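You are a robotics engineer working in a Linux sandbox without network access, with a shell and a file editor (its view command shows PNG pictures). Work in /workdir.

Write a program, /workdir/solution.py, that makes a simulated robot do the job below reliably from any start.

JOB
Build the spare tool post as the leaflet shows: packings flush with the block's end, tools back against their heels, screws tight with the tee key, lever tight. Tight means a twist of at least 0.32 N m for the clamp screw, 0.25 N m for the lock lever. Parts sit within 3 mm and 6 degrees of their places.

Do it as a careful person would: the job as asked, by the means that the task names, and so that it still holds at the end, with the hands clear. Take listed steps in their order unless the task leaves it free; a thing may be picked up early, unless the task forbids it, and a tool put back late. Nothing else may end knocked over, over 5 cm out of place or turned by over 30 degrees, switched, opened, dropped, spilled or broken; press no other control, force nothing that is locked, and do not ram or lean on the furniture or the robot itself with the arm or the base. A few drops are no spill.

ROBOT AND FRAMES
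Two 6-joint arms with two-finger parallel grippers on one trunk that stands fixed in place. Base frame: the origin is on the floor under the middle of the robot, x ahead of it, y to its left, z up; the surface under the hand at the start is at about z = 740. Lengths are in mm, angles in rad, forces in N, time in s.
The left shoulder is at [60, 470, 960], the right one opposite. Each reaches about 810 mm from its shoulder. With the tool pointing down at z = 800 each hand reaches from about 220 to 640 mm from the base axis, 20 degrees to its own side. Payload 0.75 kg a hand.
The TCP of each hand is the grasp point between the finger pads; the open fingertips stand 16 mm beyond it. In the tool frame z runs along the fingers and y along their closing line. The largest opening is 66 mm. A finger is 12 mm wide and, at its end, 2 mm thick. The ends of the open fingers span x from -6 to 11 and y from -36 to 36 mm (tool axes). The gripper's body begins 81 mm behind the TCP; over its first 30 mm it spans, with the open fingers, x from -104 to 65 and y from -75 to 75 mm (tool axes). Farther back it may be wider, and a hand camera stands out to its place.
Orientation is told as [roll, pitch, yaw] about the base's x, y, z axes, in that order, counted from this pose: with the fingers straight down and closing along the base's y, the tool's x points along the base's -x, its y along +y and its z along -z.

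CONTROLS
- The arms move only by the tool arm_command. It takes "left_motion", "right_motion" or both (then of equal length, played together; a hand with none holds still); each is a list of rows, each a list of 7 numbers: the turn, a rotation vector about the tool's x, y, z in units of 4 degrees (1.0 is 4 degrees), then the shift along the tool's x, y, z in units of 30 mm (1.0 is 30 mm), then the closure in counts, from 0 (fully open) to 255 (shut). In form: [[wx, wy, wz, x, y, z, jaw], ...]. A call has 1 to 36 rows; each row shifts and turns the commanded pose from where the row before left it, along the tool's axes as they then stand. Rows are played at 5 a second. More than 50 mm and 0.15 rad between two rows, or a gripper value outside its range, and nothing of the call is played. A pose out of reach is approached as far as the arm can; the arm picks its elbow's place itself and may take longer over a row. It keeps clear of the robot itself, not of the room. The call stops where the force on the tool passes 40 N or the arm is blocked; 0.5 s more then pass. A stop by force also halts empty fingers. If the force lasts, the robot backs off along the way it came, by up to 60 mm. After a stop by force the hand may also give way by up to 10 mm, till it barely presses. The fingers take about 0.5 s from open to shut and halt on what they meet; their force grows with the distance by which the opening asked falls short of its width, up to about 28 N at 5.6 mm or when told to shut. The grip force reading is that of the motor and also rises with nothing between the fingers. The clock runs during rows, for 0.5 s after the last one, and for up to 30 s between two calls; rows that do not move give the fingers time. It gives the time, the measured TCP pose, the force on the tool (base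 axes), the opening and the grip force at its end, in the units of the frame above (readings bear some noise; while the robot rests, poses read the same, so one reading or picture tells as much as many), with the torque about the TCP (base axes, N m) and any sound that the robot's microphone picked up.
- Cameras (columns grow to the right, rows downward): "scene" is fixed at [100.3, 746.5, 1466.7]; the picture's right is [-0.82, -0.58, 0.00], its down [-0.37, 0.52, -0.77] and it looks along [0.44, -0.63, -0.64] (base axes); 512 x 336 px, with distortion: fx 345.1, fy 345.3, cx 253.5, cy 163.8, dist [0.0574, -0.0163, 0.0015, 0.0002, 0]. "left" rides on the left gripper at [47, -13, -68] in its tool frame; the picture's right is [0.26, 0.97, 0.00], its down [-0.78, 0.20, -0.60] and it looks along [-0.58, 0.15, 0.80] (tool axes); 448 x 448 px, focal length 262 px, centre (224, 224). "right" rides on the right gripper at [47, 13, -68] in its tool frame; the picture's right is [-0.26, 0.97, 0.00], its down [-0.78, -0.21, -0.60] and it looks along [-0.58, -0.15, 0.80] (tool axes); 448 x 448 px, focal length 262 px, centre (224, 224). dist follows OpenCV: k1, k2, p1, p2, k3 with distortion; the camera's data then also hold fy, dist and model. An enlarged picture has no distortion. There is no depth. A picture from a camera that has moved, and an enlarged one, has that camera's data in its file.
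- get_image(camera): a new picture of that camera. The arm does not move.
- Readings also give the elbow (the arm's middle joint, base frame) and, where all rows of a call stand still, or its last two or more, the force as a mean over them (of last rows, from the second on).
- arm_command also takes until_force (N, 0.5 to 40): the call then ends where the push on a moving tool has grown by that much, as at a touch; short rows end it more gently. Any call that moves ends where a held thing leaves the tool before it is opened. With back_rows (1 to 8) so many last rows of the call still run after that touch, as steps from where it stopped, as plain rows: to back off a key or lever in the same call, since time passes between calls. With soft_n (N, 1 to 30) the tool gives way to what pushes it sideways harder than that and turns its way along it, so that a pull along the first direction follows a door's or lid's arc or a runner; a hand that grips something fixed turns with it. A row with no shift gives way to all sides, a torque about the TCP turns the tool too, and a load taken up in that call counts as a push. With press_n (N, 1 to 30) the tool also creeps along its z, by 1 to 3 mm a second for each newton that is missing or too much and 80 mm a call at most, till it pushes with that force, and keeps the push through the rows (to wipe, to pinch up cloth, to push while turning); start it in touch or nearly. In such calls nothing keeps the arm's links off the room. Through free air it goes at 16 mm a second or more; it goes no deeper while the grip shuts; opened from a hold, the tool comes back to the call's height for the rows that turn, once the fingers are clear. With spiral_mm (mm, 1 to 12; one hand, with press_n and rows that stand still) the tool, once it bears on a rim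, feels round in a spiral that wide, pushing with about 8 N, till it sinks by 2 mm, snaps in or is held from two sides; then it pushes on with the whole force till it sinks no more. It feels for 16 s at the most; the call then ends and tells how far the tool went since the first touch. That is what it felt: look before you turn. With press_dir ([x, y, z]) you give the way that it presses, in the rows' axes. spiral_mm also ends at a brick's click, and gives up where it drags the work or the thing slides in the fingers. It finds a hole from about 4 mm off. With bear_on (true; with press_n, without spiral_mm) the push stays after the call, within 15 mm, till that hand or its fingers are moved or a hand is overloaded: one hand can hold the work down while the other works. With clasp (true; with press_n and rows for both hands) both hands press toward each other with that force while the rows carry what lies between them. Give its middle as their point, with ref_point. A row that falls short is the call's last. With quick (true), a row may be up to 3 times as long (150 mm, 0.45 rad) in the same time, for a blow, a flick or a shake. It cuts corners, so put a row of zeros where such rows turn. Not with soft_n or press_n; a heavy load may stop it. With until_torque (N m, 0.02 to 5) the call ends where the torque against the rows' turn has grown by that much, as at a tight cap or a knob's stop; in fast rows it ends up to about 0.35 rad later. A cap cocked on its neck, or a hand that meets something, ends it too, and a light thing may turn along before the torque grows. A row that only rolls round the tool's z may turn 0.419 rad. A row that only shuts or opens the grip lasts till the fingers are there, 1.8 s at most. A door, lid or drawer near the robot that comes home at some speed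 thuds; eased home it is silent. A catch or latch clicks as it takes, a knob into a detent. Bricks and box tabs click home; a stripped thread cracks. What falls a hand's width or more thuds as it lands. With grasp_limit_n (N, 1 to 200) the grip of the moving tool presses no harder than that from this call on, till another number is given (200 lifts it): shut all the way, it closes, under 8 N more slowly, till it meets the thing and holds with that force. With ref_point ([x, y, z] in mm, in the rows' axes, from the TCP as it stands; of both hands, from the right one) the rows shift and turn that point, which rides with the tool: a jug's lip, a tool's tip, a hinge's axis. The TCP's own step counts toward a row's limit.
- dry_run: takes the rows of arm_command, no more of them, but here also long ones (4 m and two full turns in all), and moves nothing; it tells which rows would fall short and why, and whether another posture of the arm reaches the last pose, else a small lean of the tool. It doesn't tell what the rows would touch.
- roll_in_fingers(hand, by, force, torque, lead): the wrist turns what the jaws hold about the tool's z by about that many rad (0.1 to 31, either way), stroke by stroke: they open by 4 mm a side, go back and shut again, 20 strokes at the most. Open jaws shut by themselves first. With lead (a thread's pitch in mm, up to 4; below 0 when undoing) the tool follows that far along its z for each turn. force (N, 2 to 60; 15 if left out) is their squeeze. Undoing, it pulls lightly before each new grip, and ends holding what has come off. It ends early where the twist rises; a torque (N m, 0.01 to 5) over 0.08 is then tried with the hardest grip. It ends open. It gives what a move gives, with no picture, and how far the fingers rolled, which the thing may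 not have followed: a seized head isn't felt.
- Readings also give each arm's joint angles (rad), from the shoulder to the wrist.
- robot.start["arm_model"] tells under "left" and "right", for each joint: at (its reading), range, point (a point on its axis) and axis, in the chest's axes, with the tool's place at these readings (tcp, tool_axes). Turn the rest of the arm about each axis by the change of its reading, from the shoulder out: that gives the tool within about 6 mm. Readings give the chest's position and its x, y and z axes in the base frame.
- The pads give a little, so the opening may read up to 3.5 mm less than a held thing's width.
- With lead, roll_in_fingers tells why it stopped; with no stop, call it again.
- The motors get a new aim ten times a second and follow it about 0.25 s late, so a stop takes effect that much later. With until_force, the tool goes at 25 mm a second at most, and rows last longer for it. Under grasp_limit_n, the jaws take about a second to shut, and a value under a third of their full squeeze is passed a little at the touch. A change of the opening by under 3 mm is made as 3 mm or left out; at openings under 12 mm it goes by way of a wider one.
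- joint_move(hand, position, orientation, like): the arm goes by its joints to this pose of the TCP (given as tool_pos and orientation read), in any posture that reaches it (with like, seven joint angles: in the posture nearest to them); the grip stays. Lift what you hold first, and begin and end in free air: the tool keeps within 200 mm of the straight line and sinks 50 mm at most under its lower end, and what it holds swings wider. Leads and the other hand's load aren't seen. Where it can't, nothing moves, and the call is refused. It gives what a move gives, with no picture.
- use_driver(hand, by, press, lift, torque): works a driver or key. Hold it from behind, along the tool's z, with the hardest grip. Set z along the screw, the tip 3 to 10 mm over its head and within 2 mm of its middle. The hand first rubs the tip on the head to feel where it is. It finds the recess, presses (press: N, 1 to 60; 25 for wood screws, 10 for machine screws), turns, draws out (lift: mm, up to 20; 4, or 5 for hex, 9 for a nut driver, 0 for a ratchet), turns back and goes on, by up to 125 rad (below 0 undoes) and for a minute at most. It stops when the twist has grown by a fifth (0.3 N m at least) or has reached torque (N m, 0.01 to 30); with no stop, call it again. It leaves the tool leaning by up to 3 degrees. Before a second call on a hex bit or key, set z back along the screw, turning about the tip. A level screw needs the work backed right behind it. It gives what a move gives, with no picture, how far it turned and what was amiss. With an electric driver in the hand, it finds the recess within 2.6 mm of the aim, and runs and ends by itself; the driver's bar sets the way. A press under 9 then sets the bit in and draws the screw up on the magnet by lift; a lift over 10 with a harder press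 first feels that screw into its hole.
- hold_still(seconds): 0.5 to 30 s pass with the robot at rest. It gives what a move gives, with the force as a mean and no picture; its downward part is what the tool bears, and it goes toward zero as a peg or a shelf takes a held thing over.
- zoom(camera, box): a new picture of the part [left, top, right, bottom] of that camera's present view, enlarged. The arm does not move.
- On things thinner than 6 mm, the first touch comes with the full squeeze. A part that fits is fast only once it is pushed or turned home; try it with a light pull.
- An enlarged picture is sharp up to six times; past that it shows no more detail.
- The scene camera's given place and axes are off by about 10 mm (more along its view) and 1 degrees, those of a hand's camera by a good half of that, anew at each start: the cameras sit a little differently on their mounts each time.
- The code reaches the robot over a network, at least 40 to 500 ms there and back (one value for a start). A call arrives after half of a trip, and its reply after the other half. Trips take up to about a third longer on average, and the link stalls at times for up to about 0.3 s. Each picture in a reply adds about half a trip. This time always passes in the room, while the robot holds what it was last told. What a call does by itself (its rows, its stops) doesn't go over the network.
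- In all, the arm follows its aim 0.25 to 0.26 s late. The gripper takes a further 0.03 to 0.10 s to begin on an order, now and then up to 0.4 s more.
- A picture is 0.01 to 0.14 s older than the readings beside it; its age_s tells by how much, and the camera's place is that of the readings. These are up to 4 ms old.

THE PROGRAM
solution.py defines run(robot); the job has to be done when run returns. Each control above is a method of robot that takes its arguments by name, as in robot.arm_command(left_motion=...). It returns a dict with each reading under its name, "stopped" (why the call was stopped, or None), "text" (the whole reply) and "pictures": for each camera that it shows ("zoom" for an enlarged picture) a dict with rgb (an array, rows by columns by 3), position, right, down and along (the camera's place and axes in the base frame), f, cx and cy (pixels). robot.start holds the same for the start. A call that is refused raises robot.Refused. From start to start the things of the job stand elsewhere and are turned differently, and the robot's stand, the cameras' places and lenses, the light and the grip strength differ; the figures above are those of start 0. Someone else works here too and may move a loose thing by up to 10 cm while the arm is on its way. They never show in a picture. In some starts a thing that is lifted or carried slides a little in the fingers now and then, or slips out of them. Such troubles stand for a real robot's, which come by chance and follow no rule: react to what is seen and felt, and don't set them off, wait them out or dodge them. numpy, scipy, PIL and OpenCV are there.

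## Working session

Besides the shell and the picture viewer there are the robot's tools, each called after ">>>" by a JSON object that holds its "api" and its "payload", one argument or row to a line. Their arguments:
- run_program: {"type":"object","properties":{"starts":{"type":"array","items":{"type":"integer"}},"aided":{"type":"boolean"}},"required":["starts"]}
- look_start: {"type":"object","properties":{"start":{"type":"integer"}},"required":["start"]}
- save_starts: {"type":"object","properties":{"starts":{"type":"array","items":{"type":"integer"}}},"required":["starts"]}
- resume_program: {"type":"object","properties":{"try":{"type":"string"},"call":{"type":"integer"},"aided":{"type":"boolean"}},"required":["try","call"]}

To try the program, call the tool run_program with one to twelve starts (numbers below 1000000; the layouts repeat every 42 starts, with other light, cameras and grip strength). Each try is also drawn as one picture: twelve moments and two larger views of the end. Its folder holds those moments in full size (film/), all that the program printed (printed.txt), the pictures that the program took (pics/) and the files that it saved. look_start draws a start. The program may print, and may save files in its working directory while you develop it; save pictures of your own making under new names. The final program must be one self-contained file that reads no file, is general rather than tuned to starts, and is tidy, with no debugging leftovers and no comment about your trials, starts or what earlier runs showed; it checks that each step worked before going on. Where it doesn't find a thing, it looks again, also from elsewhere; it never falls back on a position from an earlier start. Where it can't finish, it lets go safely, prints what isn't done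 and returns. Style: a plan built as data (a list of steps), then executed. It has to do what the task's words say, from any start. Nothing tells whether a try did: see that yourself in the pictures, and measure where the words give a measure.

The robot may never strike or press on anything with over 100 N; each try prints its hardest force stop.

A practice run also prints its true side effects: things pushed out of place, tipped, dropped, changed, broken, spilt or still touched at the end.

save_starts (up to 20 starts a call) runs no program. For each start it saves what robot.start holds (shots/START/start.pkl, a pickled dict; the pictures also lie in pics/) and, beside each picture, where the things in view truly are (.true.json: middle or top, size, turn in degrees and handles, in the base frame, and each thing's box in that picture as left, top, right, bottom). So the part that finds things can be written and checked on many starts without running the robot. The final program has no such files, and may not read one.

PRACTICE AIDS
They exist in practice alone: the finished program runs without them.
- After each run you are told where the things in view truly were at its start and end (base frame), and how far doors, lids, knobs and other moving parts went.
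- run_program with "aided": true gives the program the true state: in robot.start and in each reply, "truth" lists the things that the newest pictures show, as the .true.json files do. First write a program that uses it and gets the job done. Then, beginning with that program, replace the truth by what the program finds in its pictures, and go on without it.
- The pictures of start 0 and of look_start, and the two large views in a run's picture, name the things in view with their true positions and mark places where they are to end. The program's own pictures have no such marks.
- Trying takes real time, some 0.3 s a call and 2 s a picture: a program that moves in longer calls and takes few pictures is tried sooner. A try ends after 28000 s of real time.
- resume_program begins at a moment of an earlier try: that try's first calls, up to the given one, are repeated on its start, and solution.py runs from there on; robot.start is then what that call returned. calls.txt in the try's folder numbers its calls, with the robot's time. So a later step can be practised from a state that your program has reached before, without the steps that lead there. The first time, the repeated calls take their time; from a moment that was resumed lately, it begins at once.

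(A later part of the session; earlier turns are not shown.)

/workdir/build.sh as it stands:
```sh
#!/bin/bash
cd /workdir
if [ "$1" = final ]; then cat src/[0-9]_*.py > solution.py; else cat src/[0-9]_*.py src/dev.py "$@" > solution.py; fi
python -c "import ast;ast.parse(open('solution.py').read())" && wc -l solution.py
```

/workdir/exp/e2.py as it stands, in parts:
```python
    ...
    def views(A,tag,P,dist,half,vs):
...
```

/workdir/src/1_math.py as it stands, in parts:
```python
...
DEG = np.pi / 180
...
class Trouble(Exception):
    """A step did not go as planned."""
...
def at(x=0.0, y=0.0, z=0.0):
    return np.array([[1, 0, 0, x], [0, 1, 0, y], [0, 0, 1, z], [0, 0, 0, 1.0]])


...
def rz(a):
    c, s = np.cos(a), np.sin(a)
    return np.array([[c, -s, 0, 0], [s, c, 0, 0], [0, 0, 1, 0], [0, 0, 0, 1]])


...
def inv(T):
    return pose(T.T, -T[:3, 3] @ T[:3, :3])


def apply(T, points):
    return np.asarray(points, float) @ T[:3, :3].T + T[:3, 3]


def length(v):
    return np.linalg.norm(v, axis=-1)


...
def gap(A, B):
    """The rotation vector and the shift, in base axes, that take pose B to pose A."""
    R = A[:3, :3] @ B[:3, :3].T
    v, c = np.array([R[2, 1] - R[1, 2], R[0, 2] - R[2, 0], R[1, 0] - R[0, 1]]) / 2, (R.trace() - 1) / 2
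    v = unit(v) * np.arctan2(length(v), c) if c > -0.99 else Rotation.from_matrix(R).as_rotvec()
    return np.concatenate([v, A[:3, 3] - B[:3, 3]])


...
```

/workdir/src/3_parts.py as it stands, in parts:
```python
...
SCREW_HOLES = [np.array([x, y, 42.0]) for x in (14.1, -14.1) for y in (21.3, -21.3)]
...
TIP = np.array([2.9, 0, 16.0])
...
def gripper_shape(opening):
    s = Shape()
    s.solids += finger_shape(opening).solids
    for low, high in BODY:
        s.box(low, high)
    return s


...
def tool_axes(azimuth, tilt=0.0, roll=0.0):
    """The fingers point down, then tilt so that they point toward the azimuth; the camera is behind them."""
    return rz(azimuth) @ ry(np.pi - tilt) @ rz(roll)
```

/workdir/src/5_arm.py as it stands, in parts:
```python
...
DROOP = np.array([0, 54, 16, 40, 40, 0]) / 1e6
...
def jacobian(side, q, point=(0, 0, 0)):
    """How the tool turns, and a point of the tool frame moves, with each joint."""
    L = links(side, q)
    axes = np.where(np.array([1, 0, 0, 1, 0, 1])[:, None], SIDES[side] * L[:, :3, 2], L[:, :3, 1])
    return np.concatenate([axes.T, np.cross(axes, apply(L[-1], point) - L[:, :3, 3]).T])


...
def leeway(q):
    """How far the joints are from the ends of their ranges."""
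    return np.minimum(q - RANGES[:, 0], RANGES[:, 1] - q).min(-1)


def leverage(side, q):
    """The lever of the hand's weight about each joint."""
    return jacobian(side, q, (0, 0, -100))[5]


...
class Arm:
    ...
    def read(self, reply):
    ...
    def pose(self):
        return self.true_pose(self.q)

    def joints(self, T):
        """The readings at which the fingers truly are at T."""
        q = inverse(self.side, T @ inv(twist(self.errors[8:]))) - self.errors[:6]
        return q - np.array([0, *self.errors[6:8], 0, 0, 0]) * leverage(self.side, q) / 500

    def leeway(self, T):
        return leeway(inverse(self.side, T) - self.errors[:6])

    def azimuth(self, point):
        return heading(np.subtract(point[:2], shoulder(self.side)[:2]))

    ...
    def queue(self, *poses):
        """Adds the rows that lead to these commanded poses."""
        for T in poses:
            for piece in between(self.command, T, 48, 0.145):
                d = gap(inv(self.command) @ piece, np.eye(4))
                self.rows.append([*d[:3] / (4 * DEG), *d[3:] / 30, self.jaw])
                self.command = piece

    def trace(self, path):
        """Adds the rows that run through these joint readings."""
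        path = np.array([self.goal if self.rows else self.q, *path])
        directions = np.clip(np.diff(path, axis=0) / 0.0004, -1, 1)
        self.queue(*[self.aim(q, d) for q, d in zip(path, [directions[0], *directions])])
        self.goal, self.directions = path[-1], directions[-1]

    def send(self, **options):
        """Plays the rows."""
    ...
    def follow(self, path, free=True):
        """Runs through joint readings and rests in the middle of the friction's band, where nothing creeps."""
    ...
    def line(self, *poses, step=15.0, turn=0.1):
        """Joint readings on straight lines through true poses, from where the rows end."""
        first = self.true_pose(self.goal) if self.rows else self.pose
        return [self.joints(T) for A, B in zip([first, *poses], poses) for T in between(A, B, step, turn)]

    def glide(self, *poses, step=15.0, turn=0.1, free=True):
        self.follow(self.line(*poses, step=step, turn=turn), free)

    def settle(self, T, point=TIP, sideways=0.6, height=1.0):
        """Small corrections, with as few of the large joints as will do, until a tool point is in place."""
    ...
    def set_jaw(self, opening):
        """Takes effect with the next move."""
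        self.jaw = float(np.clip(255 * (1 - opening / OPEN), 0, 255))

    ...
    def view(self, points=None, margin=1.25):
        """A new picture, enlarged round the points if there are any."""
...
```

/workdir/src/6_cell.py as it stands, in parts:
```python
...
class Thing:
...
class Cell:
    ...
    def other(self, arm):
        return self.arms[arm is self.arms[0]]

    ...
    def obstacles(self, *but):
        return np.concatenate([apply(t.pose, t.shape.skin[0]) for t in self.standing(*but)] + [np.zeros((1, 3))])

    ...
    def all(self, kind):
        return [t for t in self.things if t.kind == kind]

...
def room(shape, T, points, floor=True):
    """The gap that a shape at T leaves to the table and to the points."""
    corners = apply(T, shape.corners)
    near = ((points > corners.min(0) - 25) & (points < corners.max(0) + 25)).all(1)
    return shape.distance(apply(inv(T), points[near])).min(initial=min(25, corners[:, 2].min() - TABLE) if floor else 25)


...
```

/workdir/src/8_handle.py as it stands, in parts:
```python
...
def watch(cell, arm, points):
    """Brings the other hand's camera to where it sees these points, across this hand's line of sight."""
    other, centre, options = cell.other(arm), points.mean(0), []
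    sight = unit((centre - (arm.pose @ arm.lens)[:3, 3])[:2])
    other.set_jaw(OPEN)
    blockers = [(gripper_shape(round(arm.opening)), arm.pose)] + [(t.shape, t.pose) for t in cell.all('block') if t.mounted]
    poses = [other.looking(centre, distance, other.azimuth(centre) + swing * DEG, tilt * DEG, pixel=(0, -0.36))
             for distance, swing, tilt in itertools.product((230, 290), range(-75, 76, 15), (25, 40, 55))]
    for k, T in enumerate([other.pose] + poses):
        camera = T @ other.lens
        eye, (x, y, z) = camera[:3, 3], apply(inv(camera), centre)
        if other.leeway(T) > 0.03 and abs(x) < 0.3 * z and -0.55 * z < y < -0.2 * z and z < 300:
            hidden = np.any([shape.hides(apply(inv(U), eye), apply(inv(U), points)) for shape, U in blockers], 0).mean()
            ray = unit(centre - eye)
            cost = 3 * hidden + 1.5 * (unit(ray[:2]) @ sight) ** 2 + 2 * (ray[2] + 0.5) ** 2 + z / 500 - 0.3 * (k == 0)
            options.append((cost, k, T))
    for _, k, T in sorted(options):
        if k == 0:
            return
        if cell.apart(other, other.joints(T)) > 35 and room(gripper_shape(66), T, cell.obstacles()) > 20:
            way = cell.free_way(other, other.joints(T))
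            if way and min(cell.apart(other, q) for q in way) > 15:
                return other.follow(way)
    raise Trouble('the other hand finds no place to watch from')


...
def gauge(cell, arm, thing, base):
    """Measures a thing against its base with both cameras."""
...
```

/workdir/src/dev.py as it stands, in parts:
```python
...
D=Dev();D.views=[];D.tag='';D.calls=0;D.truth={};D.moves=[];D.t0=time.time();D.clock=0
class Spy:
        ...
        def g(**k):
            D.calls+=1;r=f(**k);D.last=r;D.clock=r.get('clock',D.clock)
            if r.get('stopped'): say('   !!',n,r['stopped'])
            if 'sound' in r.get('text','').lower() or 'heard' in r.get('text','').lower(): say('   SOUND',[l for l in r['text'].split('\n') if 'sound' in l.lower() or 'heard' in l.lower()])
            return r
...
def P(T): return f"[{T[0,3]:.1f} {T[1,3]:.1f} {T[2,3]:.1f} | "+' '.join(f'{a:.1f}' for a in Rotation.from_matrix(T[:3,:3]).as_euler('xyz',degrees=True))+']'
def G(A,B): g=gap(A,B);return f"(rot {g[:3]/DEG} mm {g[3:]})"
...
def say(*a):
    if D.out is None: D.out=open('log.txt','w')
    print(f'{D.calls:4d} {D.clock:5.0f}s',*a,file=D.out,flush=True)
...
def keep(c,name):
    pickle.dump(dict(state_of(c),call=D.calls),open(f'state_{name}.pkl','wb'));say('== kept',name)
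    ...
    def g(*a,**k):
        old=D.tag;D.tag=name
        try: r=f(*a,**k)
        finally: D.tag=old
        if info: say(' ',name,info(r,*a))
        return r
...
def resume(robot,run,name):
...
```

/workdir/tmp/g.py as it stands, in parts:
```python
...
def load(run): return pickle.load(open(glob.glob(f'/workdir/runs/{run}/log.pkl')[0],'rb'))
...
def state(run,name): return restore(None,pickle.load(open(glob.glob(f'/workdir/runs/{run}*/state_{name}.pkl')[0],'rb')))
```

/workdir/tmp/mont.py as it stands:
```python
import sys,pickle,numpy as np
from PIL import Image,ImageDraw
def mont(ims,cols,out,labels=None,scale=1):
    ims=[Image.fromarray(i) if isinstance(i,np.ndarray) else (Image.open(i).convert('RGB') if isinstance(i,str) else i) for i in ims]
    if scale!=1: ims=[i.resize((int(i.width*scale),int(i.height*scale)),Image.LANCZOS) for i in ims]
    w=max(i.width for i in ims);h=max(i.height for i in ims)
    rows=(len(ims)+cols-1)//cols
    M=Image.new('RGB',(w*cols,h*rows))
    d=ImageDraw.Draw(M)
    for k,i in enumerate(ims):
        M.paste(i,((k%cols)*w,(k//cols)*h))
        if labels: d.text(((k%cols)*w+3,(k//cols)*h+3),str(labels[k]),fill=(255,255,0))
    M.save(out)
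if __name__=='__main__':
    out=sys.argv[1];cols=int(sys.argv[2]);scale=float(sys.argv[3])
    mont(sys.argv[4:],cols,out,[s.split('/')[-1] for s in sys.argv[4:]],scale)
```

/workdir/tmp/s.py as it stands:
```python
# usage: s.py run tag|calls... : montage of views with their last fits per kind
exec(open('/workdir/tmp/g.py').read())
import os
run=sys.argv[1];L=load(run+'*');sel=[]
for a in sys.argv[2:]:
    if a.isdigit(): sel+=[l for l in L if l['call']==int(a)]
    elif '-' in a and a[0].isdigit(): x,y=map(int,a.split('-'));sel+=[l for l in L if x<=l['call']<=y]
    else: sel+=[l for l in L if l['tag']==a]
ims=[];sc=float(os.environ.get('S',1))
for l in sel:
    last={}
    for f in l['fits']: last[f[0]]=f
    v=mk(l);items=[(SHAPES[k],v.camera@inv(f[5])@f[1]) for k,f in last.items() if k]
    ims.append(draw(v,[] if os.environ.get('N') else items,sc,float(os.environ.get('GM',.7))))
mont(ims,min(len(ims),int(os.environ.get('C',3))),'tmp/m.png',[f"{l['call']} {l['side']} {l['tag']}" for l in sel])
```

View /workdir/tmp/m.png

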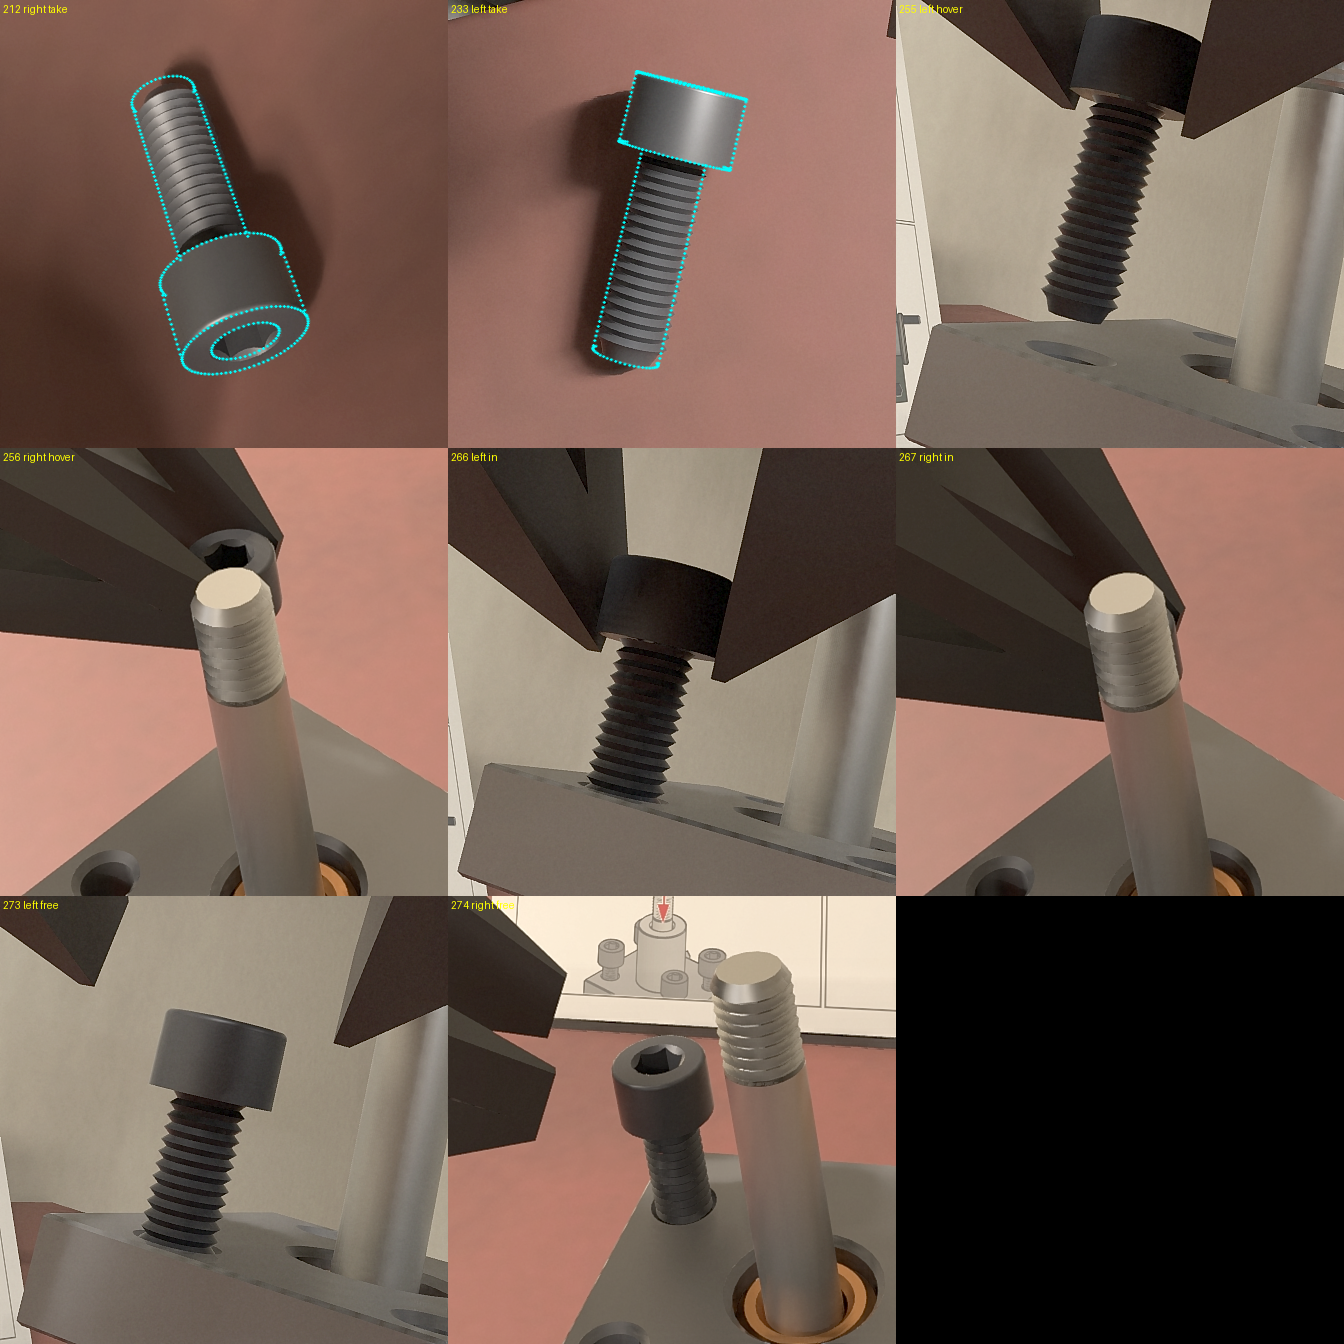

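```bash
cd /workdir && python - <<'E'
s=open('src/8_handle.py').read()
s=s.replace("[(t.shape, t.pose) for t in cell.all('block') if t.mounted]","[(t.shape, t.pose) for t in cell.things if t.mounted]")
open('src/8_handle.py','w').write(s)
E
cat > src/9_turn.py <<'E'


# ---------------------------------------------------------------- turning things about an upright axis

def pinching(point, azimuth, tilt, depth=4.0):
    """The tool pose that has a point between the pads, at this depth from the fingertips."""
    return at(*point) @ tool_axes(azimuth, tilt) @ at(z=depth) @ at(*-TIP)


def widest_swing(cell, thing, point, opening):
    """The arm, the tilt and the azimuths (falling) of the longest stroke round a point."""
    points, options = cell.obstacles(thing), []
    for arm, tilt in itertools.product(cell.arms, np.arange(10, 61, 5) * DEG):
        azimuths = arm.azimuth(point) + np.arange(90, -91, -6) * DEG
        poses = np.array([pinching(point, a, tilt) for a in azimuths])
        fine = [slack > 0.08 and room(gripper_shape(opening), T, points) > 2.5 for T, slack in zip(poses, arm.leeway(poses))]
        for good, run in itertools.groupby(range(len(fine)), fine.__getitem__):
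            if good:
                run = list(run)[:21]
                options.append((len(run) - 4 * tilt, arm, tilt, azimuths[run]))
    if not options:
        raise Trouble(f'no hand can turn the {thing.kind}')
    return max(options, key=lambda o: o[0])[1:]
E
cat > tmp/t.py <<'E'
exec(open('/workdir/tmp/g.py').read())
c=state('020','block');S=c.slide.pose.copy();c.things=[t for t in c.things if t.mounted];P0=[t.pose for t in c.things]
for a in c.arms: a.errors*=0
for x,y in ((560,30),(560,130),(560,-70),(510,30),(410,30),(410,130)):
    c.things=c.things[:len(P0)]
    for t,p in zip(c.things,P0): t.pose=at(x-S[0,3],y-S[1,3])@p
    B=c.all('block')[0].pose;B=pose(np.eye(4),B[:3,3]);line=[]
    for h in SCREW_HOLES:
        th=Thing('screw',B@at(*h)@at(z=-15.3),True);c.things.append(th)
        arm,tilt,az=widest_swing(c,th,apply(th.pose,26*Z),19)
        line.append(f"{arm.side[0]} t{tilt/DEG:.0f} {(az[0]-az[-1])/DEG:.0f}")
    print(x,y,line)
E
python tmp/t.py
```

```text
560 30 ['l t45 60', 'r t50 42', 'l t35 108', 'r t45 84']
560 130 ['l t40 66', 'l t20 30', 'l t35 120', 'l t60 66']
560 -70 ['l t50 36', 'r t45 48', 'l t50 60', 'r t35 120']
510 30 ['l t40 66', 'r t45 54', 'l t30 120', 'r t40 108']
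410 30 ['l t35 96', 'r t40 78', 'l t20 114', 'r t35 120']
410 130 ['l t30 84', 'r t45 60', 'l t30 120', 'r t45 96']
```

```bash
cd /workdir && cat > exp/x7.py <<'E'
def shots(c,arm,pt,r,tag):
    D.tag=tag
    return [c.view(a,pt+r*np.r_[np.eye(3),-np.eye(3)],1.0) for a in (arm,c.other(arm))]
def tr(name,near):
    T=[t for v in D.views[-2:] for t in (v['truth'] or []) if name in t['name'] and length(np.subtract(t['centre'][:2],near[:2]))<14 and t['centre'][2]>795]
    return (T[-1]['centre'],T[-1]['yaw'],T[-1]['tilt']) if T else None
def experiment(robot):
    c=resume(robot,'021_start0','free')
    B=c.all('block')[0];th=max(c.all('screw'),key=lambda t:t.pose[2,3]);th.mounted=True
    hole=min((apply(B.pose,h) for h in SCREW_HOLES),key=lambda h:length(h-th.pose[:3,3]))
    th.pose=at(*hole[:2],th.pose[2,3])
    p=apply(th.pose,26*Z)
    arm,tilt,az=widest_swing(c,th,p,19);say(arm.side,tilt/DEG,az/DEG)
    arm.set_jaw(21)
    arm.glide(pinching(p,az[0],tilt)@at(z=-25))
    gauge(c,arm,th,B);say(P(th.pose),hole,tr('screw',hole))
    arm.glide(pinching(p,az[0],tilt),step=8);arm.settle(pinching(p,az[0],tilt))
    keep(c,'ready')
    for n in range(3):
      for k in range(4):
        p=np.r_[hole[:2],th.pose[2,3]+26]
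        arm.set_jaw(0);arm.queue(arm.command)
        arm.trace([arm.joints(pinching(p-Z,a,tilt)) for a in az[1:]]);arm.queue(arm.command)
        if k==0: arm.send();say('  mid',G(arm.pose@at(*TIP),pinching(p,az[-1],tilt)@at(*TIP)),arm.opening,arm.reply[arm.side+'_contact_force'],arm.reply[arm.side+'_ft_torque'])
        arm.set_jaw(19);arm.queue(arm.command)
        arm.follow([arm.joints(pinching(p,a,tilt)) for a in az[-2::-1]])
        say('  end',G(arm.pose@at(*TIP),pinching(p,az[0],tilt)@at(*TIP)),arm.opening)
      gauge(c,arm,th,B);say(P(th.pose),tr('screw',hole))
    keep(c,'turned')
    # rubbing
    a=az[len(az)//2];f=rz(a)[:3,0];s=rz(a)[:3,1]
    for push in (3,6):
      p=np.r_[hole[:2],th.pose[2,3]+26]
      arm.set_jaw(19);arm.glide(pinching(p,a,tilt,8))
      for n in range(2):
        for k in range(2):
          pts=[(-6,0),(-6,-3-push),(6,-3-push),(6,3+push),(-6,3+push),(-6,0)]
          arm.trace(arm.line(*[pinching(p+u*f+v*s,a,tilt,8) for u,v in pts],step=5))
        arm.glide(pinching(p,a,tilt,8))
        gauge(c,arm,th,B);say('rub',push,P(th.pose),tr('screw',hole))
    keep(c,'rubbed')
E
./build.sh exp/x7.py
```

```text
1580 solution.py
```

>>> {"api": "resume_program", "payload": {
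  "try": "021_start0",
  "call": 274,
  "aided": true
}}

```text
start 0: the program ran to its end; ended at 729 s after 24 calls; force stops 1, the hardest at 40 N; side effects: none; picture: runs/022_start0/film.png
truly, at the start (base frame, mm): bronze pivot sleeve middle [442.0, 23.0, 764.0], turned 88.0 degrees; seating ring middle [723.0, 318.0, 744.0], turned 32.0 degrees; slotted tool block middle [529.0, 233.0, 761.0], turned 90.0 degrees; heeled packing middle [431.0, 447.0, 748.0], turned -113.0 degrees; green lathe tool middle [679.0, 426.0, 746.0], turned -100.0 degrees; heeled packing middle [402.0, 303.0, 748.0], turned 177.0 degrees; green lathe tool middle [540.0, 388.0, 746.0], turned -107.0 degrees; tall post collar middle [542.0, -382.0, 754.0], turned 34.0 degrees; brass thrust washer middle [659.0, -107.0, 762.0], turned -126.0 degrees; clamp screw middle [412.0, -49.0, 745.0], turned -64.0 degrees; clamp screw middle [546.0, -171.0, 745.0], turned -115.0 degrees; clamp screw middle [367.0, -268.0, 745.0], turned 87.0 degrees; clamp screw middle [370.0, -354.0, 745.0], turned 96.0 degrees; lock lever middle [650.0, -264.0, 751.0], turned -16.0 degrees; screw block middle [450.0, -280.0, 751.0], turned -90.0 degrees; washer peg middle [659.0, -107.0, 752.0], turned -126.0 degrees
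truly, at the end (base frame, mm): bronze pivot sleeve middle [560.0, 30.0, 818.0], turned 124.0 degrees; seating ring middle [560.0, 29.0, 798.0], turned -91.0 degrees; slotted tool block middle [560.0, 29.0, 823.0], turned 86.0 degrees; heeled packing middle [431.0, 447.0, 748.0], turned -113.0 degrees; green lathe tool middle [679.0, 426.0, 746.0], turned -100.0 degrees; heeled packing middle [402.0, 303.0, 748.0], turned 177.0 degrees; green lathe tool middle [540.0, 388.0, 746.0], turned -107.0 degrees; brass thrust washer middle [659.0, -107.0, 762.0], turned -126.0 degrees; clamp screw middle [412.0, -49.0, 745.0], turned -64.0 degrees; clamp screw middle [576.0, 49.0, 850.0], turned -60.0 degrees; washer peg middle [659.0, -107.0, 752.0], turned -126.0 degrees; tool post leaflet middle [870.0, -11.0, 873.0], turned -92.0 degrees; screw block middle [450.0, -280.0, 751.0], turned -90.0 degrees; packing rest middle [450.0, 360.0, 747.0], turned -90.0 degrees; red tee key middle [690.0, -361.0, 799.0], turned -66.0 degrees; key block middle [690.0, -361.0, 757.0], turned -66.0 degrees
```

```bash
cd /workdir && ./L | grep -v " gauge"
```

```text
/workdir/runs/022_start0
 274 0s left 40.0 [-27.33 -33.33 -39.33 -45.33 -51.33 -57.33 -63.33 -69.33 -75.33 -81.33 -87.33]
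 277 651s [568.8 52.3 837.3 | -0.2 0.1 -0.0] [569.17 52.75 844.41] ([574.0, 51.0, 852.0], 93.0, 0)
 282 662s == kept ready
 283 666s mid (rot [-0.4 -0.28 0.1 ] mm [ 0.35 -2.1 0.16]) 12.2 [-15.4, 7.9, 0.8] [0.03, -0.22, 0.1]
 284 670s end (rot [0.42 0.46 0.09] mm [-0.27 2.32 -2.82]) 18.4
 285 677s end (rot [0.22 0.11 0.13] mm [ 0.78 1.61 -0.95]) 18.4
 286 684s end (rot [-0.04 0.17 0.08] mm [ 0.51 1.48 -0.29]) 18.6
 287 690s end (rot [ 0.28 -0.03 0.38] mm [ 1.65 1.14 -0.43]) 18.2
 289 690s [570.5 51.6 836.3 | -0.3 0.6 -0.0] ([576.0, 50.0, 851.0], -131.0, 1)
 290 696s mid (rot [-0.32 -0.28 0.06] mm [ 0.74 -1.64 0.76]) 11.8 [-19.0, 12.3, 2.8] [0.04, -0.08, 0.1]
 291 700s end (rot [ 0.53 0.34 -0. ] mm [-1.05 2.25 -1.88]) 18.1
 292 707s end (rot [0.01 0.18 0.19] mm [ 1.03 1.37 -0.56]) 17.9
 293 714s end (rot [ 0.32 0. -0.08] mm [-0.55 1.92 -1.06]) 18.1
 294 720s end (rot [-0.24 -0.29 0.17] mm [2.38 0.43 1.46]) 17.9
 296 720s [569.5 51.4 835.9 | -0.1 1.0 -0.1] ([576.0, 50.0, 850.0], 0.0, 0)
 297 725s mid (rot [-0.58 -0.44 0.25] mm [ 0.84 -2.54 1.84]) 11.8 [-17.6, 11.0, 3.1] [-0.03, -0.17, 0.1]
 298 729s !! arm_command stopped in row 14 (left hand): the force on the tool passed its limit at 40 N (the readings are from after the stop); the commanded pose is now the measured one
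 298 729s Traceback (most recent call last):
 File "solution.py", line 1504, in run
 try: experiment(robot)
 ~~~~~~~~~~^^^^^^^
 File "solution.py", line 1565, in experiment
 arm.follow([arm.joints(pinching(p,a,tilt)) for a in az[-2::-1]])
 ~~~~~~~~~~^^^^^^^^^^^^^^^^^^^^^^^^^^^^^^^^^^^^^^^^^^^^^^^^^^^^^^
 File "solution.py", line 1511, in _f
 try: _follow(self,path,*a,**k)
 ~~~~~~~^^^^^^^^^^^^^^^^^^
 File "solution.py", line 814, in follow
 self.send()
 ~~~~~~~~~^^
 File "solution.py", line 808, in send
 raise Trouble(f'the {self.side} arm was stopped: {self.reply["stopped"]}')
<run_path>.Trouble: the left arm was stopped: stopped in row 14 (left hand): the force on the tool passed its limit at 40 N (the readings are from after the stop); the commanded pose is now the measured one

 298 729s real 151 cpu 3
```

```bash
cd /workdir && cat > tmp/t.py <<'E'
exec(open('/workdir/tmp/g.py').read())
M=pickle.load(open(glob.glob(f'/workdir/runs/022*/moves.pkl')[0],'rb'))
m=M[-1];print(m['path'].round(2));print(m['q'],m['W'])
def tau(s,q,W): J=jacobian(s,q);return J[:3].T@W[:3]+J[3:].T@W[3:]/1000
print(tau('left',m['q'],m['W']));print(tau('left',m['q0'],np.array([-0.03,-0.17,0.1,-17.6,11,3.1])),m['q0'])
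for q in m['path']:
    J=jacobian('left',q)*np.r_[1,1,1,.001,.001,.001][:,None];print(q[2].round(2),[round(length(np.linalg.solve(J.T,np.eye(6)[k])[3:]),1) for k in range(6)])
E
python tmp/t.py; tail -5 runs/022_start0/calls.txt | cut -c1-400
```

```text
[[ 0.52  0.92  0.87  0.69  0.95 -1.16]
 [ 0.54  0.87  0.97  0.66  0.84 -1.08]
 [ 0.55  0.83  1.04  0.63  0.74 -0.97]
 [ 0.58  0.8   1.1   0.57  0.65 -0.84]
 [ 0.6   0.78  1.15  0.49  0.58 -0.68]
 [ 0.62  0.76  1.18  0.37  0.52 -0.49]
 [ 0.65  0.75  1.2   0.22  0.47 -0.26]
 [ 0.68  0.75  1.21  0.04  0.46 -0.  ]
 [ 0.7   0.75  1.2  -0.13  0.47  0.25]
 [ 0.73  0.76  1.19 -0.29  0.51  0.49]]
[ 0.72  0.75  1.21 -0.24  0.5   0.39] [ 0.02  0.11 -0.11  3.1  -1.9   4.1 ]
[-0.22 -2.9  -2.52 -0.16 -0.96 -0.06]
[ 1.53 -0.53  2.76 -0.22  3.41 -0.04] [ 0.51  0.98  0.75  0.7   1.05 -1.23]
0.87 [np.float64(1.8), np.float64(5.2), np.float64(10.0), np.float64(2.5), np.float64(4.3), np.float64(4.5)]
0.97 [np.float64(1.8), np.float64(4.7), np.float64(8.8), np.float64(2.7), np.float64(3.9), np.float64(4.4)]
1.04 [np.float64(1.8), np.float64(4.4), np.float64(8.0), np.float64(3.0), np.float64(3.7), np.float64(4.4)]
1.1 [np.float64(1.8), np.float64(4.1), np.float64(7.5), np.float64(3.3), np.float64(3.7), np.float64(4.5)]
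1.15 [np.float64(1.9), np.float64(4.0), np.float64(7.2), np.float64(3.4), np.float64(3.7), np.float64(4.5)]
1.18 [np.float64(1.9), np.float64(3.9), np.float64(7.0), np.float64(3.4), np.float64(3.8), np.float64(4.4)]
1.2 [np.float64(1.9), np.float64(3.9), np.float64(6.9), np.float64(3.1), np.float64(3.9), np.float64(4.2)]
1.21 [np.float64(1.9), np.float64(3.9), np.float64(6.8), np.float64(2.9), np.float64(3.9), np.float64(4.0)]
1.2 [np.float64(1.9), np.float64(3.9), np.float64(6.8), np.float64(2.9), np.float64(3.9), np.float64(4.0)]
1.19 [np.float64(1.9), np.float64(3.9), np.float64(6.9), np.float64(3.1), np.float64(3.9), np.float64(4.2)]
294 720.2 s arm_command
295 720.8 s zoom
296 721.2 s zoom
297 725.3 s arm_command
298 729.0 s arm_command
```

```bash
cd /workdir && cat > tmp/t.py <<'E'
exec(open('/workdir/tmp/g.py').read())
M=sum([pickle.load(open(f,'rb')) for f in glob.glob('/workdir/runs/018*/moves.pkl')+glob.glob('/workdir/runs/02[12]*/moves.pkl')],[])
M=[m for m in M if m['side']=='left']
d=np.array([m['cmd']-m['q']-DROOP*leverage(m['side'],m['q'])-m['lead'] for m in M]);F=np.array([m['W'][3:] for m in M]);Q=np.array([m['W'][:3] for m in M])
for name,cols in (('3',[0,1,2]),('5',[0,1,2,3,4])):
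  for pt in (0,-200):
    A=[]
    for m,dd in zip(M,d):
        J=jacobian(m['side'],m['q'],(0,0,pt))[3:,cols]/1000;K=np.linalg.pinv(J.T);A.append(np.c_[K*dd[cols],K])
    A=np.concatenate(A);c=np.linalg.lstsq(A,F.ravel(),rcond=None)[0];print(name,pt,c,(A@c-F.ravel()).std(),F.std())
A=[]
for m,dd in zip(M,d):
    K=np.linalg.inv((jacobian(m['side'],m['q'])*np.r_[1,1,1,.001,.001,.001][:,None]).T)[3:];A.append(np.c_[K*dd,K])
A=np.concatenate(A);c=np.linalg.lstsq(A,F.ravel(),rcond=None)[0];print('full',c,(A@c-F.ravel()).std(),len(M))
for m,dd in list(zip(M,d))[-25:]: print((dd*1000).round(),m['W'],m['q'][2].round(2))
E
python tmp/t.py
```

```text
3 0 [-168.91  -52.2   -36.21   -0.08    0.46    0.49] 2.544423370594841 2.691543813761032
3 -200 [-135.52  -33.78  -26.77   -0.12    0.36    0.34] 2.5324957832655715 2.691543813761032
5 0 [-237.09  -89.13 -170.46 -345.02 -214.61   -0.43    0.34    0.79    1.34   -0.04] 2.185427245016513 2.691543813761032
5 -200 [-135.52  -33.78  -26.77    0.     -0.     -0.12    0.36    0.34    0.     -0.  ] 2.532495783265571 2.691543813761032
full [-183.45  -22.63  -61.7    29.71  118.85   17.15   -0.4     0.55    0.49    0.45    0.06    0.44] 2.311067245210716 78
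[-0. -1.  4.  1.  4. -4.] [ 0.06 -0.01  0.16 -2.7   1.6  -0.6 ] 1.37
[-1. -1.  7.  4.  4. -4.] [ 0.05 -0.02  0.18  1.6  -1.2  -1.9 ] 1.37
[ 0. -1.  3.  0. -5.  2.] [-0.04 -0.03  0.07 -0.6   0.   -2.1 ] 1.38
[-0. -2.  0.  0.  3.  0.] [-0.11  0.06 -0.1  -0.1   0.1  -1.9 ] 1.38
[ 0. -1.  0. -5. -1. 10.] [ 0.15 -0.05  0.14  3.4  -1.3  -1.2 ] 1.38
[ 0.  1.  0.  5.  0. -3.] [ 0.08 -0.05  0.08 -3.1   2.   -0.1 ] 1.38
[ 0. -4.  5. -1. -1.  4.] [ 0.15 -0.04  0.21  2.1  -2.   -0.7 ] 1.38
[ 0. -1.  6. -4. -5. -0.] [-0.11  0.1  -0.14  1.7   0.    0.1 ] 1.37
[-0. -0.  1.  0. -0.  4.] [ 0.15  0.    0.06  1.3  -0.9  -1.1 ] 1.37
[ -1.  -2.   0. -12.  -4.  15.] [ 0.07 -0.02  0.01  5.2  -2.3  -1.9 ] 1.44
[  9.  -2.   4.  -6. -10.  16.] [ 0.09  0.12 -0.14  0.2   4.   -1.5 ] 1.27
[ 1.  5.  7. -3. -5. -2.] [-0.15 -0.13 -0.06 -0.2   1.3   0.5 ] 1.18
[ 1.  4.  0.  0. -1.  3.] [ 0.02  0.01  0.01 -0.8   1.9   0.1 ] 1.18
[ 3.  1.  3. -4. -0.  7.] [-0.15 -0.07 -0.1  -2.    3.9   0.4 ] 1.19
[ -0.   0.   3.   7. -10.  -7.] [-0.11 -0.17 -0.04 -6.7   6.5  -1.1 ] 1.18
[ 2. -1.  4.  2. -4. -1.] [-0.09 -0.11 -0.09 -2.1   4.   -0.7 ] 1.18
[ 2. -2. -0. -5. -7.  6.] [-0.33 -0.14 -0.28 -8.1   9.7  -0.1 ] 1.19
[ 2. -2.  1.  1. -4.  1.] [-0.03  0.15 -0.07 -2.    4.1   1.8 ] 1.19
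[ 3.  1. -2. -6. -0.  5.] [-0.03  0.05 -0.05 -0.8   4.5  -1.9 ] 1.19
[ 1. -4.  8.  9. -8. -9.] [-0.12  0.17 -0.17 -1.6   3.4   2.1 ] 1.18
[ 1.  1. -4. -1. -7.  4.] [-0.04  0.11 -0.17 -5.1   6.2   0.9 ] 1.19
[ 3. -2.  2. -4. -3.  3.] [-0.1   0.19 -0.15  0.2   3.8   0.7 ] 1.19
[ 1.  3. -8.  4.  2.  1.] [ -0.37  -0.25  -0.36 -11.8   13.1   -0.1 ] 1.2
[ 3. -1.  4.  3.  3. -3.] [ 0.    0.19 -0.14  0.2   1.4   3.  ] 1.18
[ 0.  0. -0.  0.  0. -0.] [ 0.02  0.11 -0.11  3.1  -1.9   4.1 ] 1.21
```

```bash
cd /workdir && cat >> src/dev.py <<'E'
def shots(c,arm,pt,r,tag):
    D.tag=tag
    return [c.view(a,pt+r*np.r_[np.eye(3),-np.eye(3)],1.0) for a in (arm,c.other(arm))]
def tr(name,near,r=14):
    T=[t for v in D.views[-2:] for t in (v['truth'] or []) if name in t['name'] and length(np.subtract(t['centre'][:2],near[:2]))<r and t['centre'][2]>795]
    return (T[-1]['centre'],T[-1]['yaw'],T[-1]['tilt']) if T else None
def FT(a): return a.reply[a.side+'_contact_force'],a.reply[a.side+'_ft_torque']
E
cat > exp/x7.py <<'E'
def experiment(robot):
    c=resume(robot,'022_start0','ready');arm=c.arms[0]
    B=c.all('block')[0];th=max(c.all('screw'),key=lambda t:t.pose[2,3])
    tilt=45*DEG;a=-62*DEG;f=rz(a)[:3,0];s=rz(a)[:3,1]
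    for push,L,step in ((2,6,4),(4,6,4),(7,6,4),(4,9,6)):
      p=apply(th.pose,26*Z)
      arm.set_jaw(17);arm.glide(pinching(p,a,tilt,8));say(arm.q,arm.opening)
      for n in range(2):
        for k in range(2):
          pts=[(-L,0),(-L,-2-push),(L,-2-push),(L,2+push),(-L,2+push),(-L,0)]
          arm.trace(arm.line(*[pinching(p+u*f+v*s,a,tilt,8) for u,v in pts],step=step))
        arm.glide(pinching(p,a,tilt,8))
        gauge(c,arm,th,B);say('rub',push,P(th.pose),tr('screw',p),tr('block',p,40),FT(arm))
        p=apply(th.pose,26*Z)
    keep(c,'rubbed')
E
./build.sh exp/x7.py
```

```text
1561 solution.py
```

>>> {"api": "resume_program", "payload": {
  "try": "022_start0",
  "call": 282,
  "aided": true
}}

```text
start 0: the program ran to its end; ended at 755 s after 34 calls; force stops 0; side effects: none; picture: runs/023_start0/film.png
truly, at the start (base frame, mm): bronze pivot sleeve middle [442.0, 23.0, 764.0], turned 88.0 degrees; seating ring middle [723.0, 318.0, 744.0], turned 32.0 degrees; slotted tool block middle [529.0, 233.0, 761.0], turned 90.0 degrees; heeled packing middle [431.0, 447.0, 748.0], turned -113.0 degrees; green lathe tool middle [679.0, 426.0, 746.0], turned -100.0 degrees; heeled packing middle [402.0, 303.0, 748.0], turned 177.0 degrees; green lathe tool middle [540.0, 388.0, 746.0], turned -107.0 degrees; tall post collar middle [542.0, -382.0, 754.0], turned 34.0 degrees; brass thrust washer middle [659.0, -107.0, 762.0], turned -126.0 degrees; clamp screw middle [412.0, -49.0, 745.0], turned -64.0 degrees; clamp screw middle [546.0, -171.0, 745.0], turned -115.0 degrees; clamp screw middle [367.0, -268.0, 745.0], turned 87.0 degrees; clamp screw middle [370.0, -354.0, 745.0], turned 96.0 degrees; lock lever middle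 [650.0, -264.0, 751.0], turned -16.0 degrees; screw block middle [450.0, -280.0, 751.0], turned -90.0 degrees; washer peg middle [659.0, -107.0, 752.0], turned -126.0 degrees
truly, at the end (base frame, mm): bronze pivot sleeve middle [560.0, 30.0, 818.0], turned 114.0 degrees; seating ring middle [560.0, 30.0, 798.0], turned -89.0 degrees; slotted tool block middle [560.0, 31.0, 823.0], turned 91.0 degrees; heeled packing middle [431.0, 447.0, 748.0], turned -113.0 degrees; green lathe tool middle [679.0, 426.0, 746.0], turned -100.0 degrees; heeled packing middle [402.0, 303.0, 748.0], turned 177.0 degrees; green lathe tool middle [540.0, 388.0, 746.0], turned -107.0 degrees; tall post collar middle [542.0, -382.0, 754.0], turned 34.0 degrees; brass thrust washer middle [659.0, -107.0, 762.0], turned -126.0 degrees; clamp screw middle [574.0, 52.0, 851.0], turned -142.0 degrees; clamp screw middle [370.0, -354.0, 745.0], turned 96.0 degrees; lock lever middle [650.0, -264.0, 751.0], turned -16.0 degrees; washer peg middle [659.0, -107.0, 752.0], turned -126.0 degrees; tool post leaflet middle [870.0, -11.0, 873.0], turned -92.0 degrees; screw block middle [450.0, -280.0, 751.0], turned -90.0 degrees; packing rest middle [450.0, 360.0, 747.0], turned -90.0 degrees
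```

```bash
cd /workdir && ./L | grep -v " gauge"
```

```text
/workdir/runs/023_start0
 283 665s [ 0.57 0.78 1.2 0.74 0.53 -0.99] 16.5
 286 672s rub 2 [569.4 52.3 837.1 | 0.1 0.2 -0.0] ([575.0, 51.0, 852.0], 84.0, 0) ([561.0, 30.0, 823.0], 89.0, 0) ([-6.3, 3.7, -0.8], [-0.02, -0.17, 0.1])
 289 680s rub 2 [569.1 52.8 837.1 | 0.3 0.4 -0.0] ([575.0, 51.0, 852.0], 73.0, 0) ([560.0, 30.0, 823.0], 90.0, 0) ([-4.6, 2.1, -1.4], [0.0, -0.24, 0.08])
 290 684s [ 0.57 0.78 1.19 0.74 0.53 -0.99] 16.5
 294 693s rub 4 [568.5 53.6 837.0 | 0.4 0.5 -0.0] ([574.0, 52.0, 852.0], 62.0, 0) ([560.0, 31.0, 823.0], 92.0, 0) ([-4.7, 2.7, -0.6], [0.0, -0.18, 0.12])
 298 704s rub 4 [568.3 54.0 837.0 | 0.5 0.6 -0.0] ([574.0, 52.0, 852.0], 30.0, 0) ([560.0, 31.0, 823.0], 92.0, 0) ([-3.1, 2.0, -0.6], [0.08, -0.07, -0.02])
 299 707s [ 0.57 0.78 1.2 0.74 0.53 -0.99] 16.5
 303 717s rub 7 [568.4 54.3 836.1 | 0.5 0.7 -0.0] ([574.0, 52.0, 851.0], -22.0, 0) ([560.0, 31.0, 823.0], 92.0, 0) ([-6.0, 3.7, -1.3], [-0.06, -0.12, 0.09])
 307 729s rub 7 [568.5 54.2 836.0 | 0.4 0.6 0.0] ([574.0, 52.0, 851.0], -73.0, 0) ([560.0, 31.0, 823.0], 92.0, 0) ([5.5, -2.9, -0.1], [0.03, 0.13, -0.13])
 308 732s [ 0.57 0.78 1.19 0.74 0.53 -0.99] 16.5
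 312 742s rub 4 [568.0 53.9 836.3 | 0.5 0.7 -0.0] ([574.0, 52.0, 851.0], -111.0, 0) ([560.0, 31.0, 823.0], 92.0, 0) ([-7.4, 4.1, -0.9], [-0.01, -0.19, 0.11])
 316 753s rub 4 [568.1 54.3 836.4 | 0.6 0.6 -0.0] ([574.0, 52.0, 851.0], -142.0, 0) ([560.0, 31.0, 823.0], 91.0, 0) ([-3.2, 1.4, -0.7], [0.02, -0.07, -0.02])
 316 753s == kept rubbed
 316 753s real 85 cpu 4
```

```bash
cd /workdir && cat > exp/x7.py <<'E'
def experiment(robot):
    c=resume(robot,'022_start0','ready');arm=c.arms[0]
    B=c.all('block')[0];th=max(c.all('screw'),key=lambda t:t.pose[2,3])
    tilt=32*DEG;p=apply(th.pose,26*Z);a=arm.azimuth(p)+5*DEG
    for rho,shut,depth in ((45,10,7),(60,10,7),(75,10,8),(60,0,7)):
      p=apply(th.pose,26*Z)
      T=at(*p)@tool_axes(a,tilt)@at(z=depth-16)
      say('room',[round(room(gripper_shape(22),T@rz(r*DEG),c.obstacles(th)),1) for r in range(-90,91,15)])
      arm.set_jaw(22);arm.glide(T);arm.settle(T,16*Z);say(arm.q,arm.opening)
      q=arm.goal.copy()
      def roll(r):
          d=gap(rz(r),np.eye(4));n=int(abs(r)/0.41)+1
          for k in range(n): arm.rows.append([0,0,r/n/(4*DEG),0,0,0,arm.jaw])
          arm.command=arm.command@rz(r)
      for n in range(2):
        roll(-rho*DEG)
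        for k in range(2):
          arm.queue(arm.command);arm.set_jaw(shut);arm.queue(arm.command);roll(2*rho*DEG);arm.queue(arm.command)
          if n==0 and k==0: arm.send();say('  mid',arm.opening,G(arm.pose,T@rz(rho*DEG)),FT(arm));shots(c,arm,p,20,'mid')
          arm.set_jaw(22);arm.queue(arm.command);roll(-(2-k)*rho*DEG)
        arm.send();say('  end',G(arm.pose,T))
        gauge(c,arm,th,B);say('roll',rho,P(th.pose),tr('screw',p),tr('block',p,40),FT(arm))
    keep(c,'rubbed')
E
./build.sh exp/x7.py
```

```text
1569 solution.py
```

>>> {"api": "resume_program", "payload": {
  "try": "022_start0",
  "call": 282,
  "aided": true
}}

```text
start 0: the program ran to its end; ended at 679 s after 9 calls; force stops 1, the hardest at 44 N; side effects: none; picture: runs/024_start0/film.png
truly, at the start (base frame, mm): bronze pivot sleeve middle [442.0, 23.0, 764.0], turned 88.0 degrees; seating ring middle [723.0, 318.0, 744.0], turned 32.0 degrees; slotted tool block middle [529.0, 233.0, 761.0], turned 90.0 degrees; heeled packing middle [431.0, 447.0, 748.0], turned -113.0 degrees; green lathe tool middle [679.0, 426.0, 746.0], turned -100.0 degrees; heeled packing middle [402.0, 303.0, 748.0], turned 177.0 degrees; green lathe tool middle [540.0, 388.0, 746.0], turned -107.0 degrees; tall post collar middle [542.0, -382.0, 754.0], turned 34.0 degrees; brass thrust washer middle [659.0, -107.0, 762.0], turned -126.0 degrees; clamp screw middle [412.0, -49.0, 745.0], turned -64.0 degrees; clamp screw middle [546.0, -171.0, 745.0], turned -115.0 degrees; clamp screw middle [367.0, -268.0, 745.0], turned 87.0 degrees; clamp screw middle [370.0, -354.0, 745.0], turned 96.0 degrees; lock lever middle [650.0, -264.0, 751.0], turned -16.0 degrees; screw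 block middle [450.0, -280.0, 751.0], turned -90.0 degrees; washer peg middle [659.0, -107.0, 752.0], turned -126.0 degrees
truly, at the end (base frame, mm): bronze pivot sleeve middle [560.0, 30.0, 818.0], turned 118.0 degrees; seating ring middle [560.0, 30.0, 798.0], turned -91.0 degrees; slotted tool block middle [560.0, 29.0, 823.0], turned 86.0 degrees; heeled packing middle [431.0, 447.0, 748.0], turned -113.0 degrees; green lathe tool middle [679.0, 426.0, 746.0], turned -100.0 degrees; heeled packing middle [402.0, 303.0, 748.0], turned 177.0 degrees; green lathe tool middle [540.0, 388.0, 746.0], turned -107.0 degrees; brass thrust washer middle [659.0, -107.0, 762.0], turned -126.0 degrees; clamp screw middle [412.0, -49.0, 745.0], turned -64.0 degrees; clamp screw middle [576.0, 49.0, 852.0], turned 21.0 degrees; lock lever middle [650.0, -264.0, 751.0], turned -16.0 degrees; washer peg middle [659.0, -107.0, 752.0], turned -126.0 degrees; tool post leaflet middle [870.0, -11.0, 873.0], turned -92.0 degrees; screw block middle [450.0, -280.0, 751.0], turned -90.0 degrees; packing rest middle [450.0, 360.0, 747.0], turned -90.0 degrees; red tee key middle [690.0, -361.0, 799.0], turned -66.0 degrees
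```

```bash
cd /workdir && ./L | grep -v " gauge"; S=0.7 C=4 python tmp/s.py 024 mid
```

```text
/workdir/runs/024_start0
 282 0s room [5.1, 3.8, 0.9, 0.6, 2.7, 1.3, 1.2, 2.4, 5.1, 4.7, 4.4, 5.3, 5.4]
 287 672s [ 0.69 0.82 1.02 -0.04 0.71 0.15] 21.9
 288 675s mid 13.1 (rot [-0.53 0.13 0.22] mm [-0.57 -0.44 0.44]) ([5.7, -3.3, 1.1], [0.09, 0.28, 0.04])
 291 678s !! arm_command stopped in row 6 (left hand): the force on the tool passed its limit at 44 N (the readings are from after the stop); the commanded pose is now the measured one
 291 678s Traceback (most recent call last):
 File "solution.py", line 1504, in run
 try: experiment(robot)
 ~~~~~~~~~~^^^^^^^
 File "solution.py", line 1567, in experiment
 arm.send();say(' end',G(arm.pose,T))
 ~~~~~~~~^^
 File "solution.py", line 808, in send
 raise Trouble(f'the {self.side} arm was stopped: {self.reply["stopped"]}')
<run_path>.Trouble: the left arm was stopped: stopped in row 6 (left hand): the force on the tool passed its limit at 44 N (the readings are from after the stop); the commanded pose is now the measured one

 291 678s real 15 cpu 1
```

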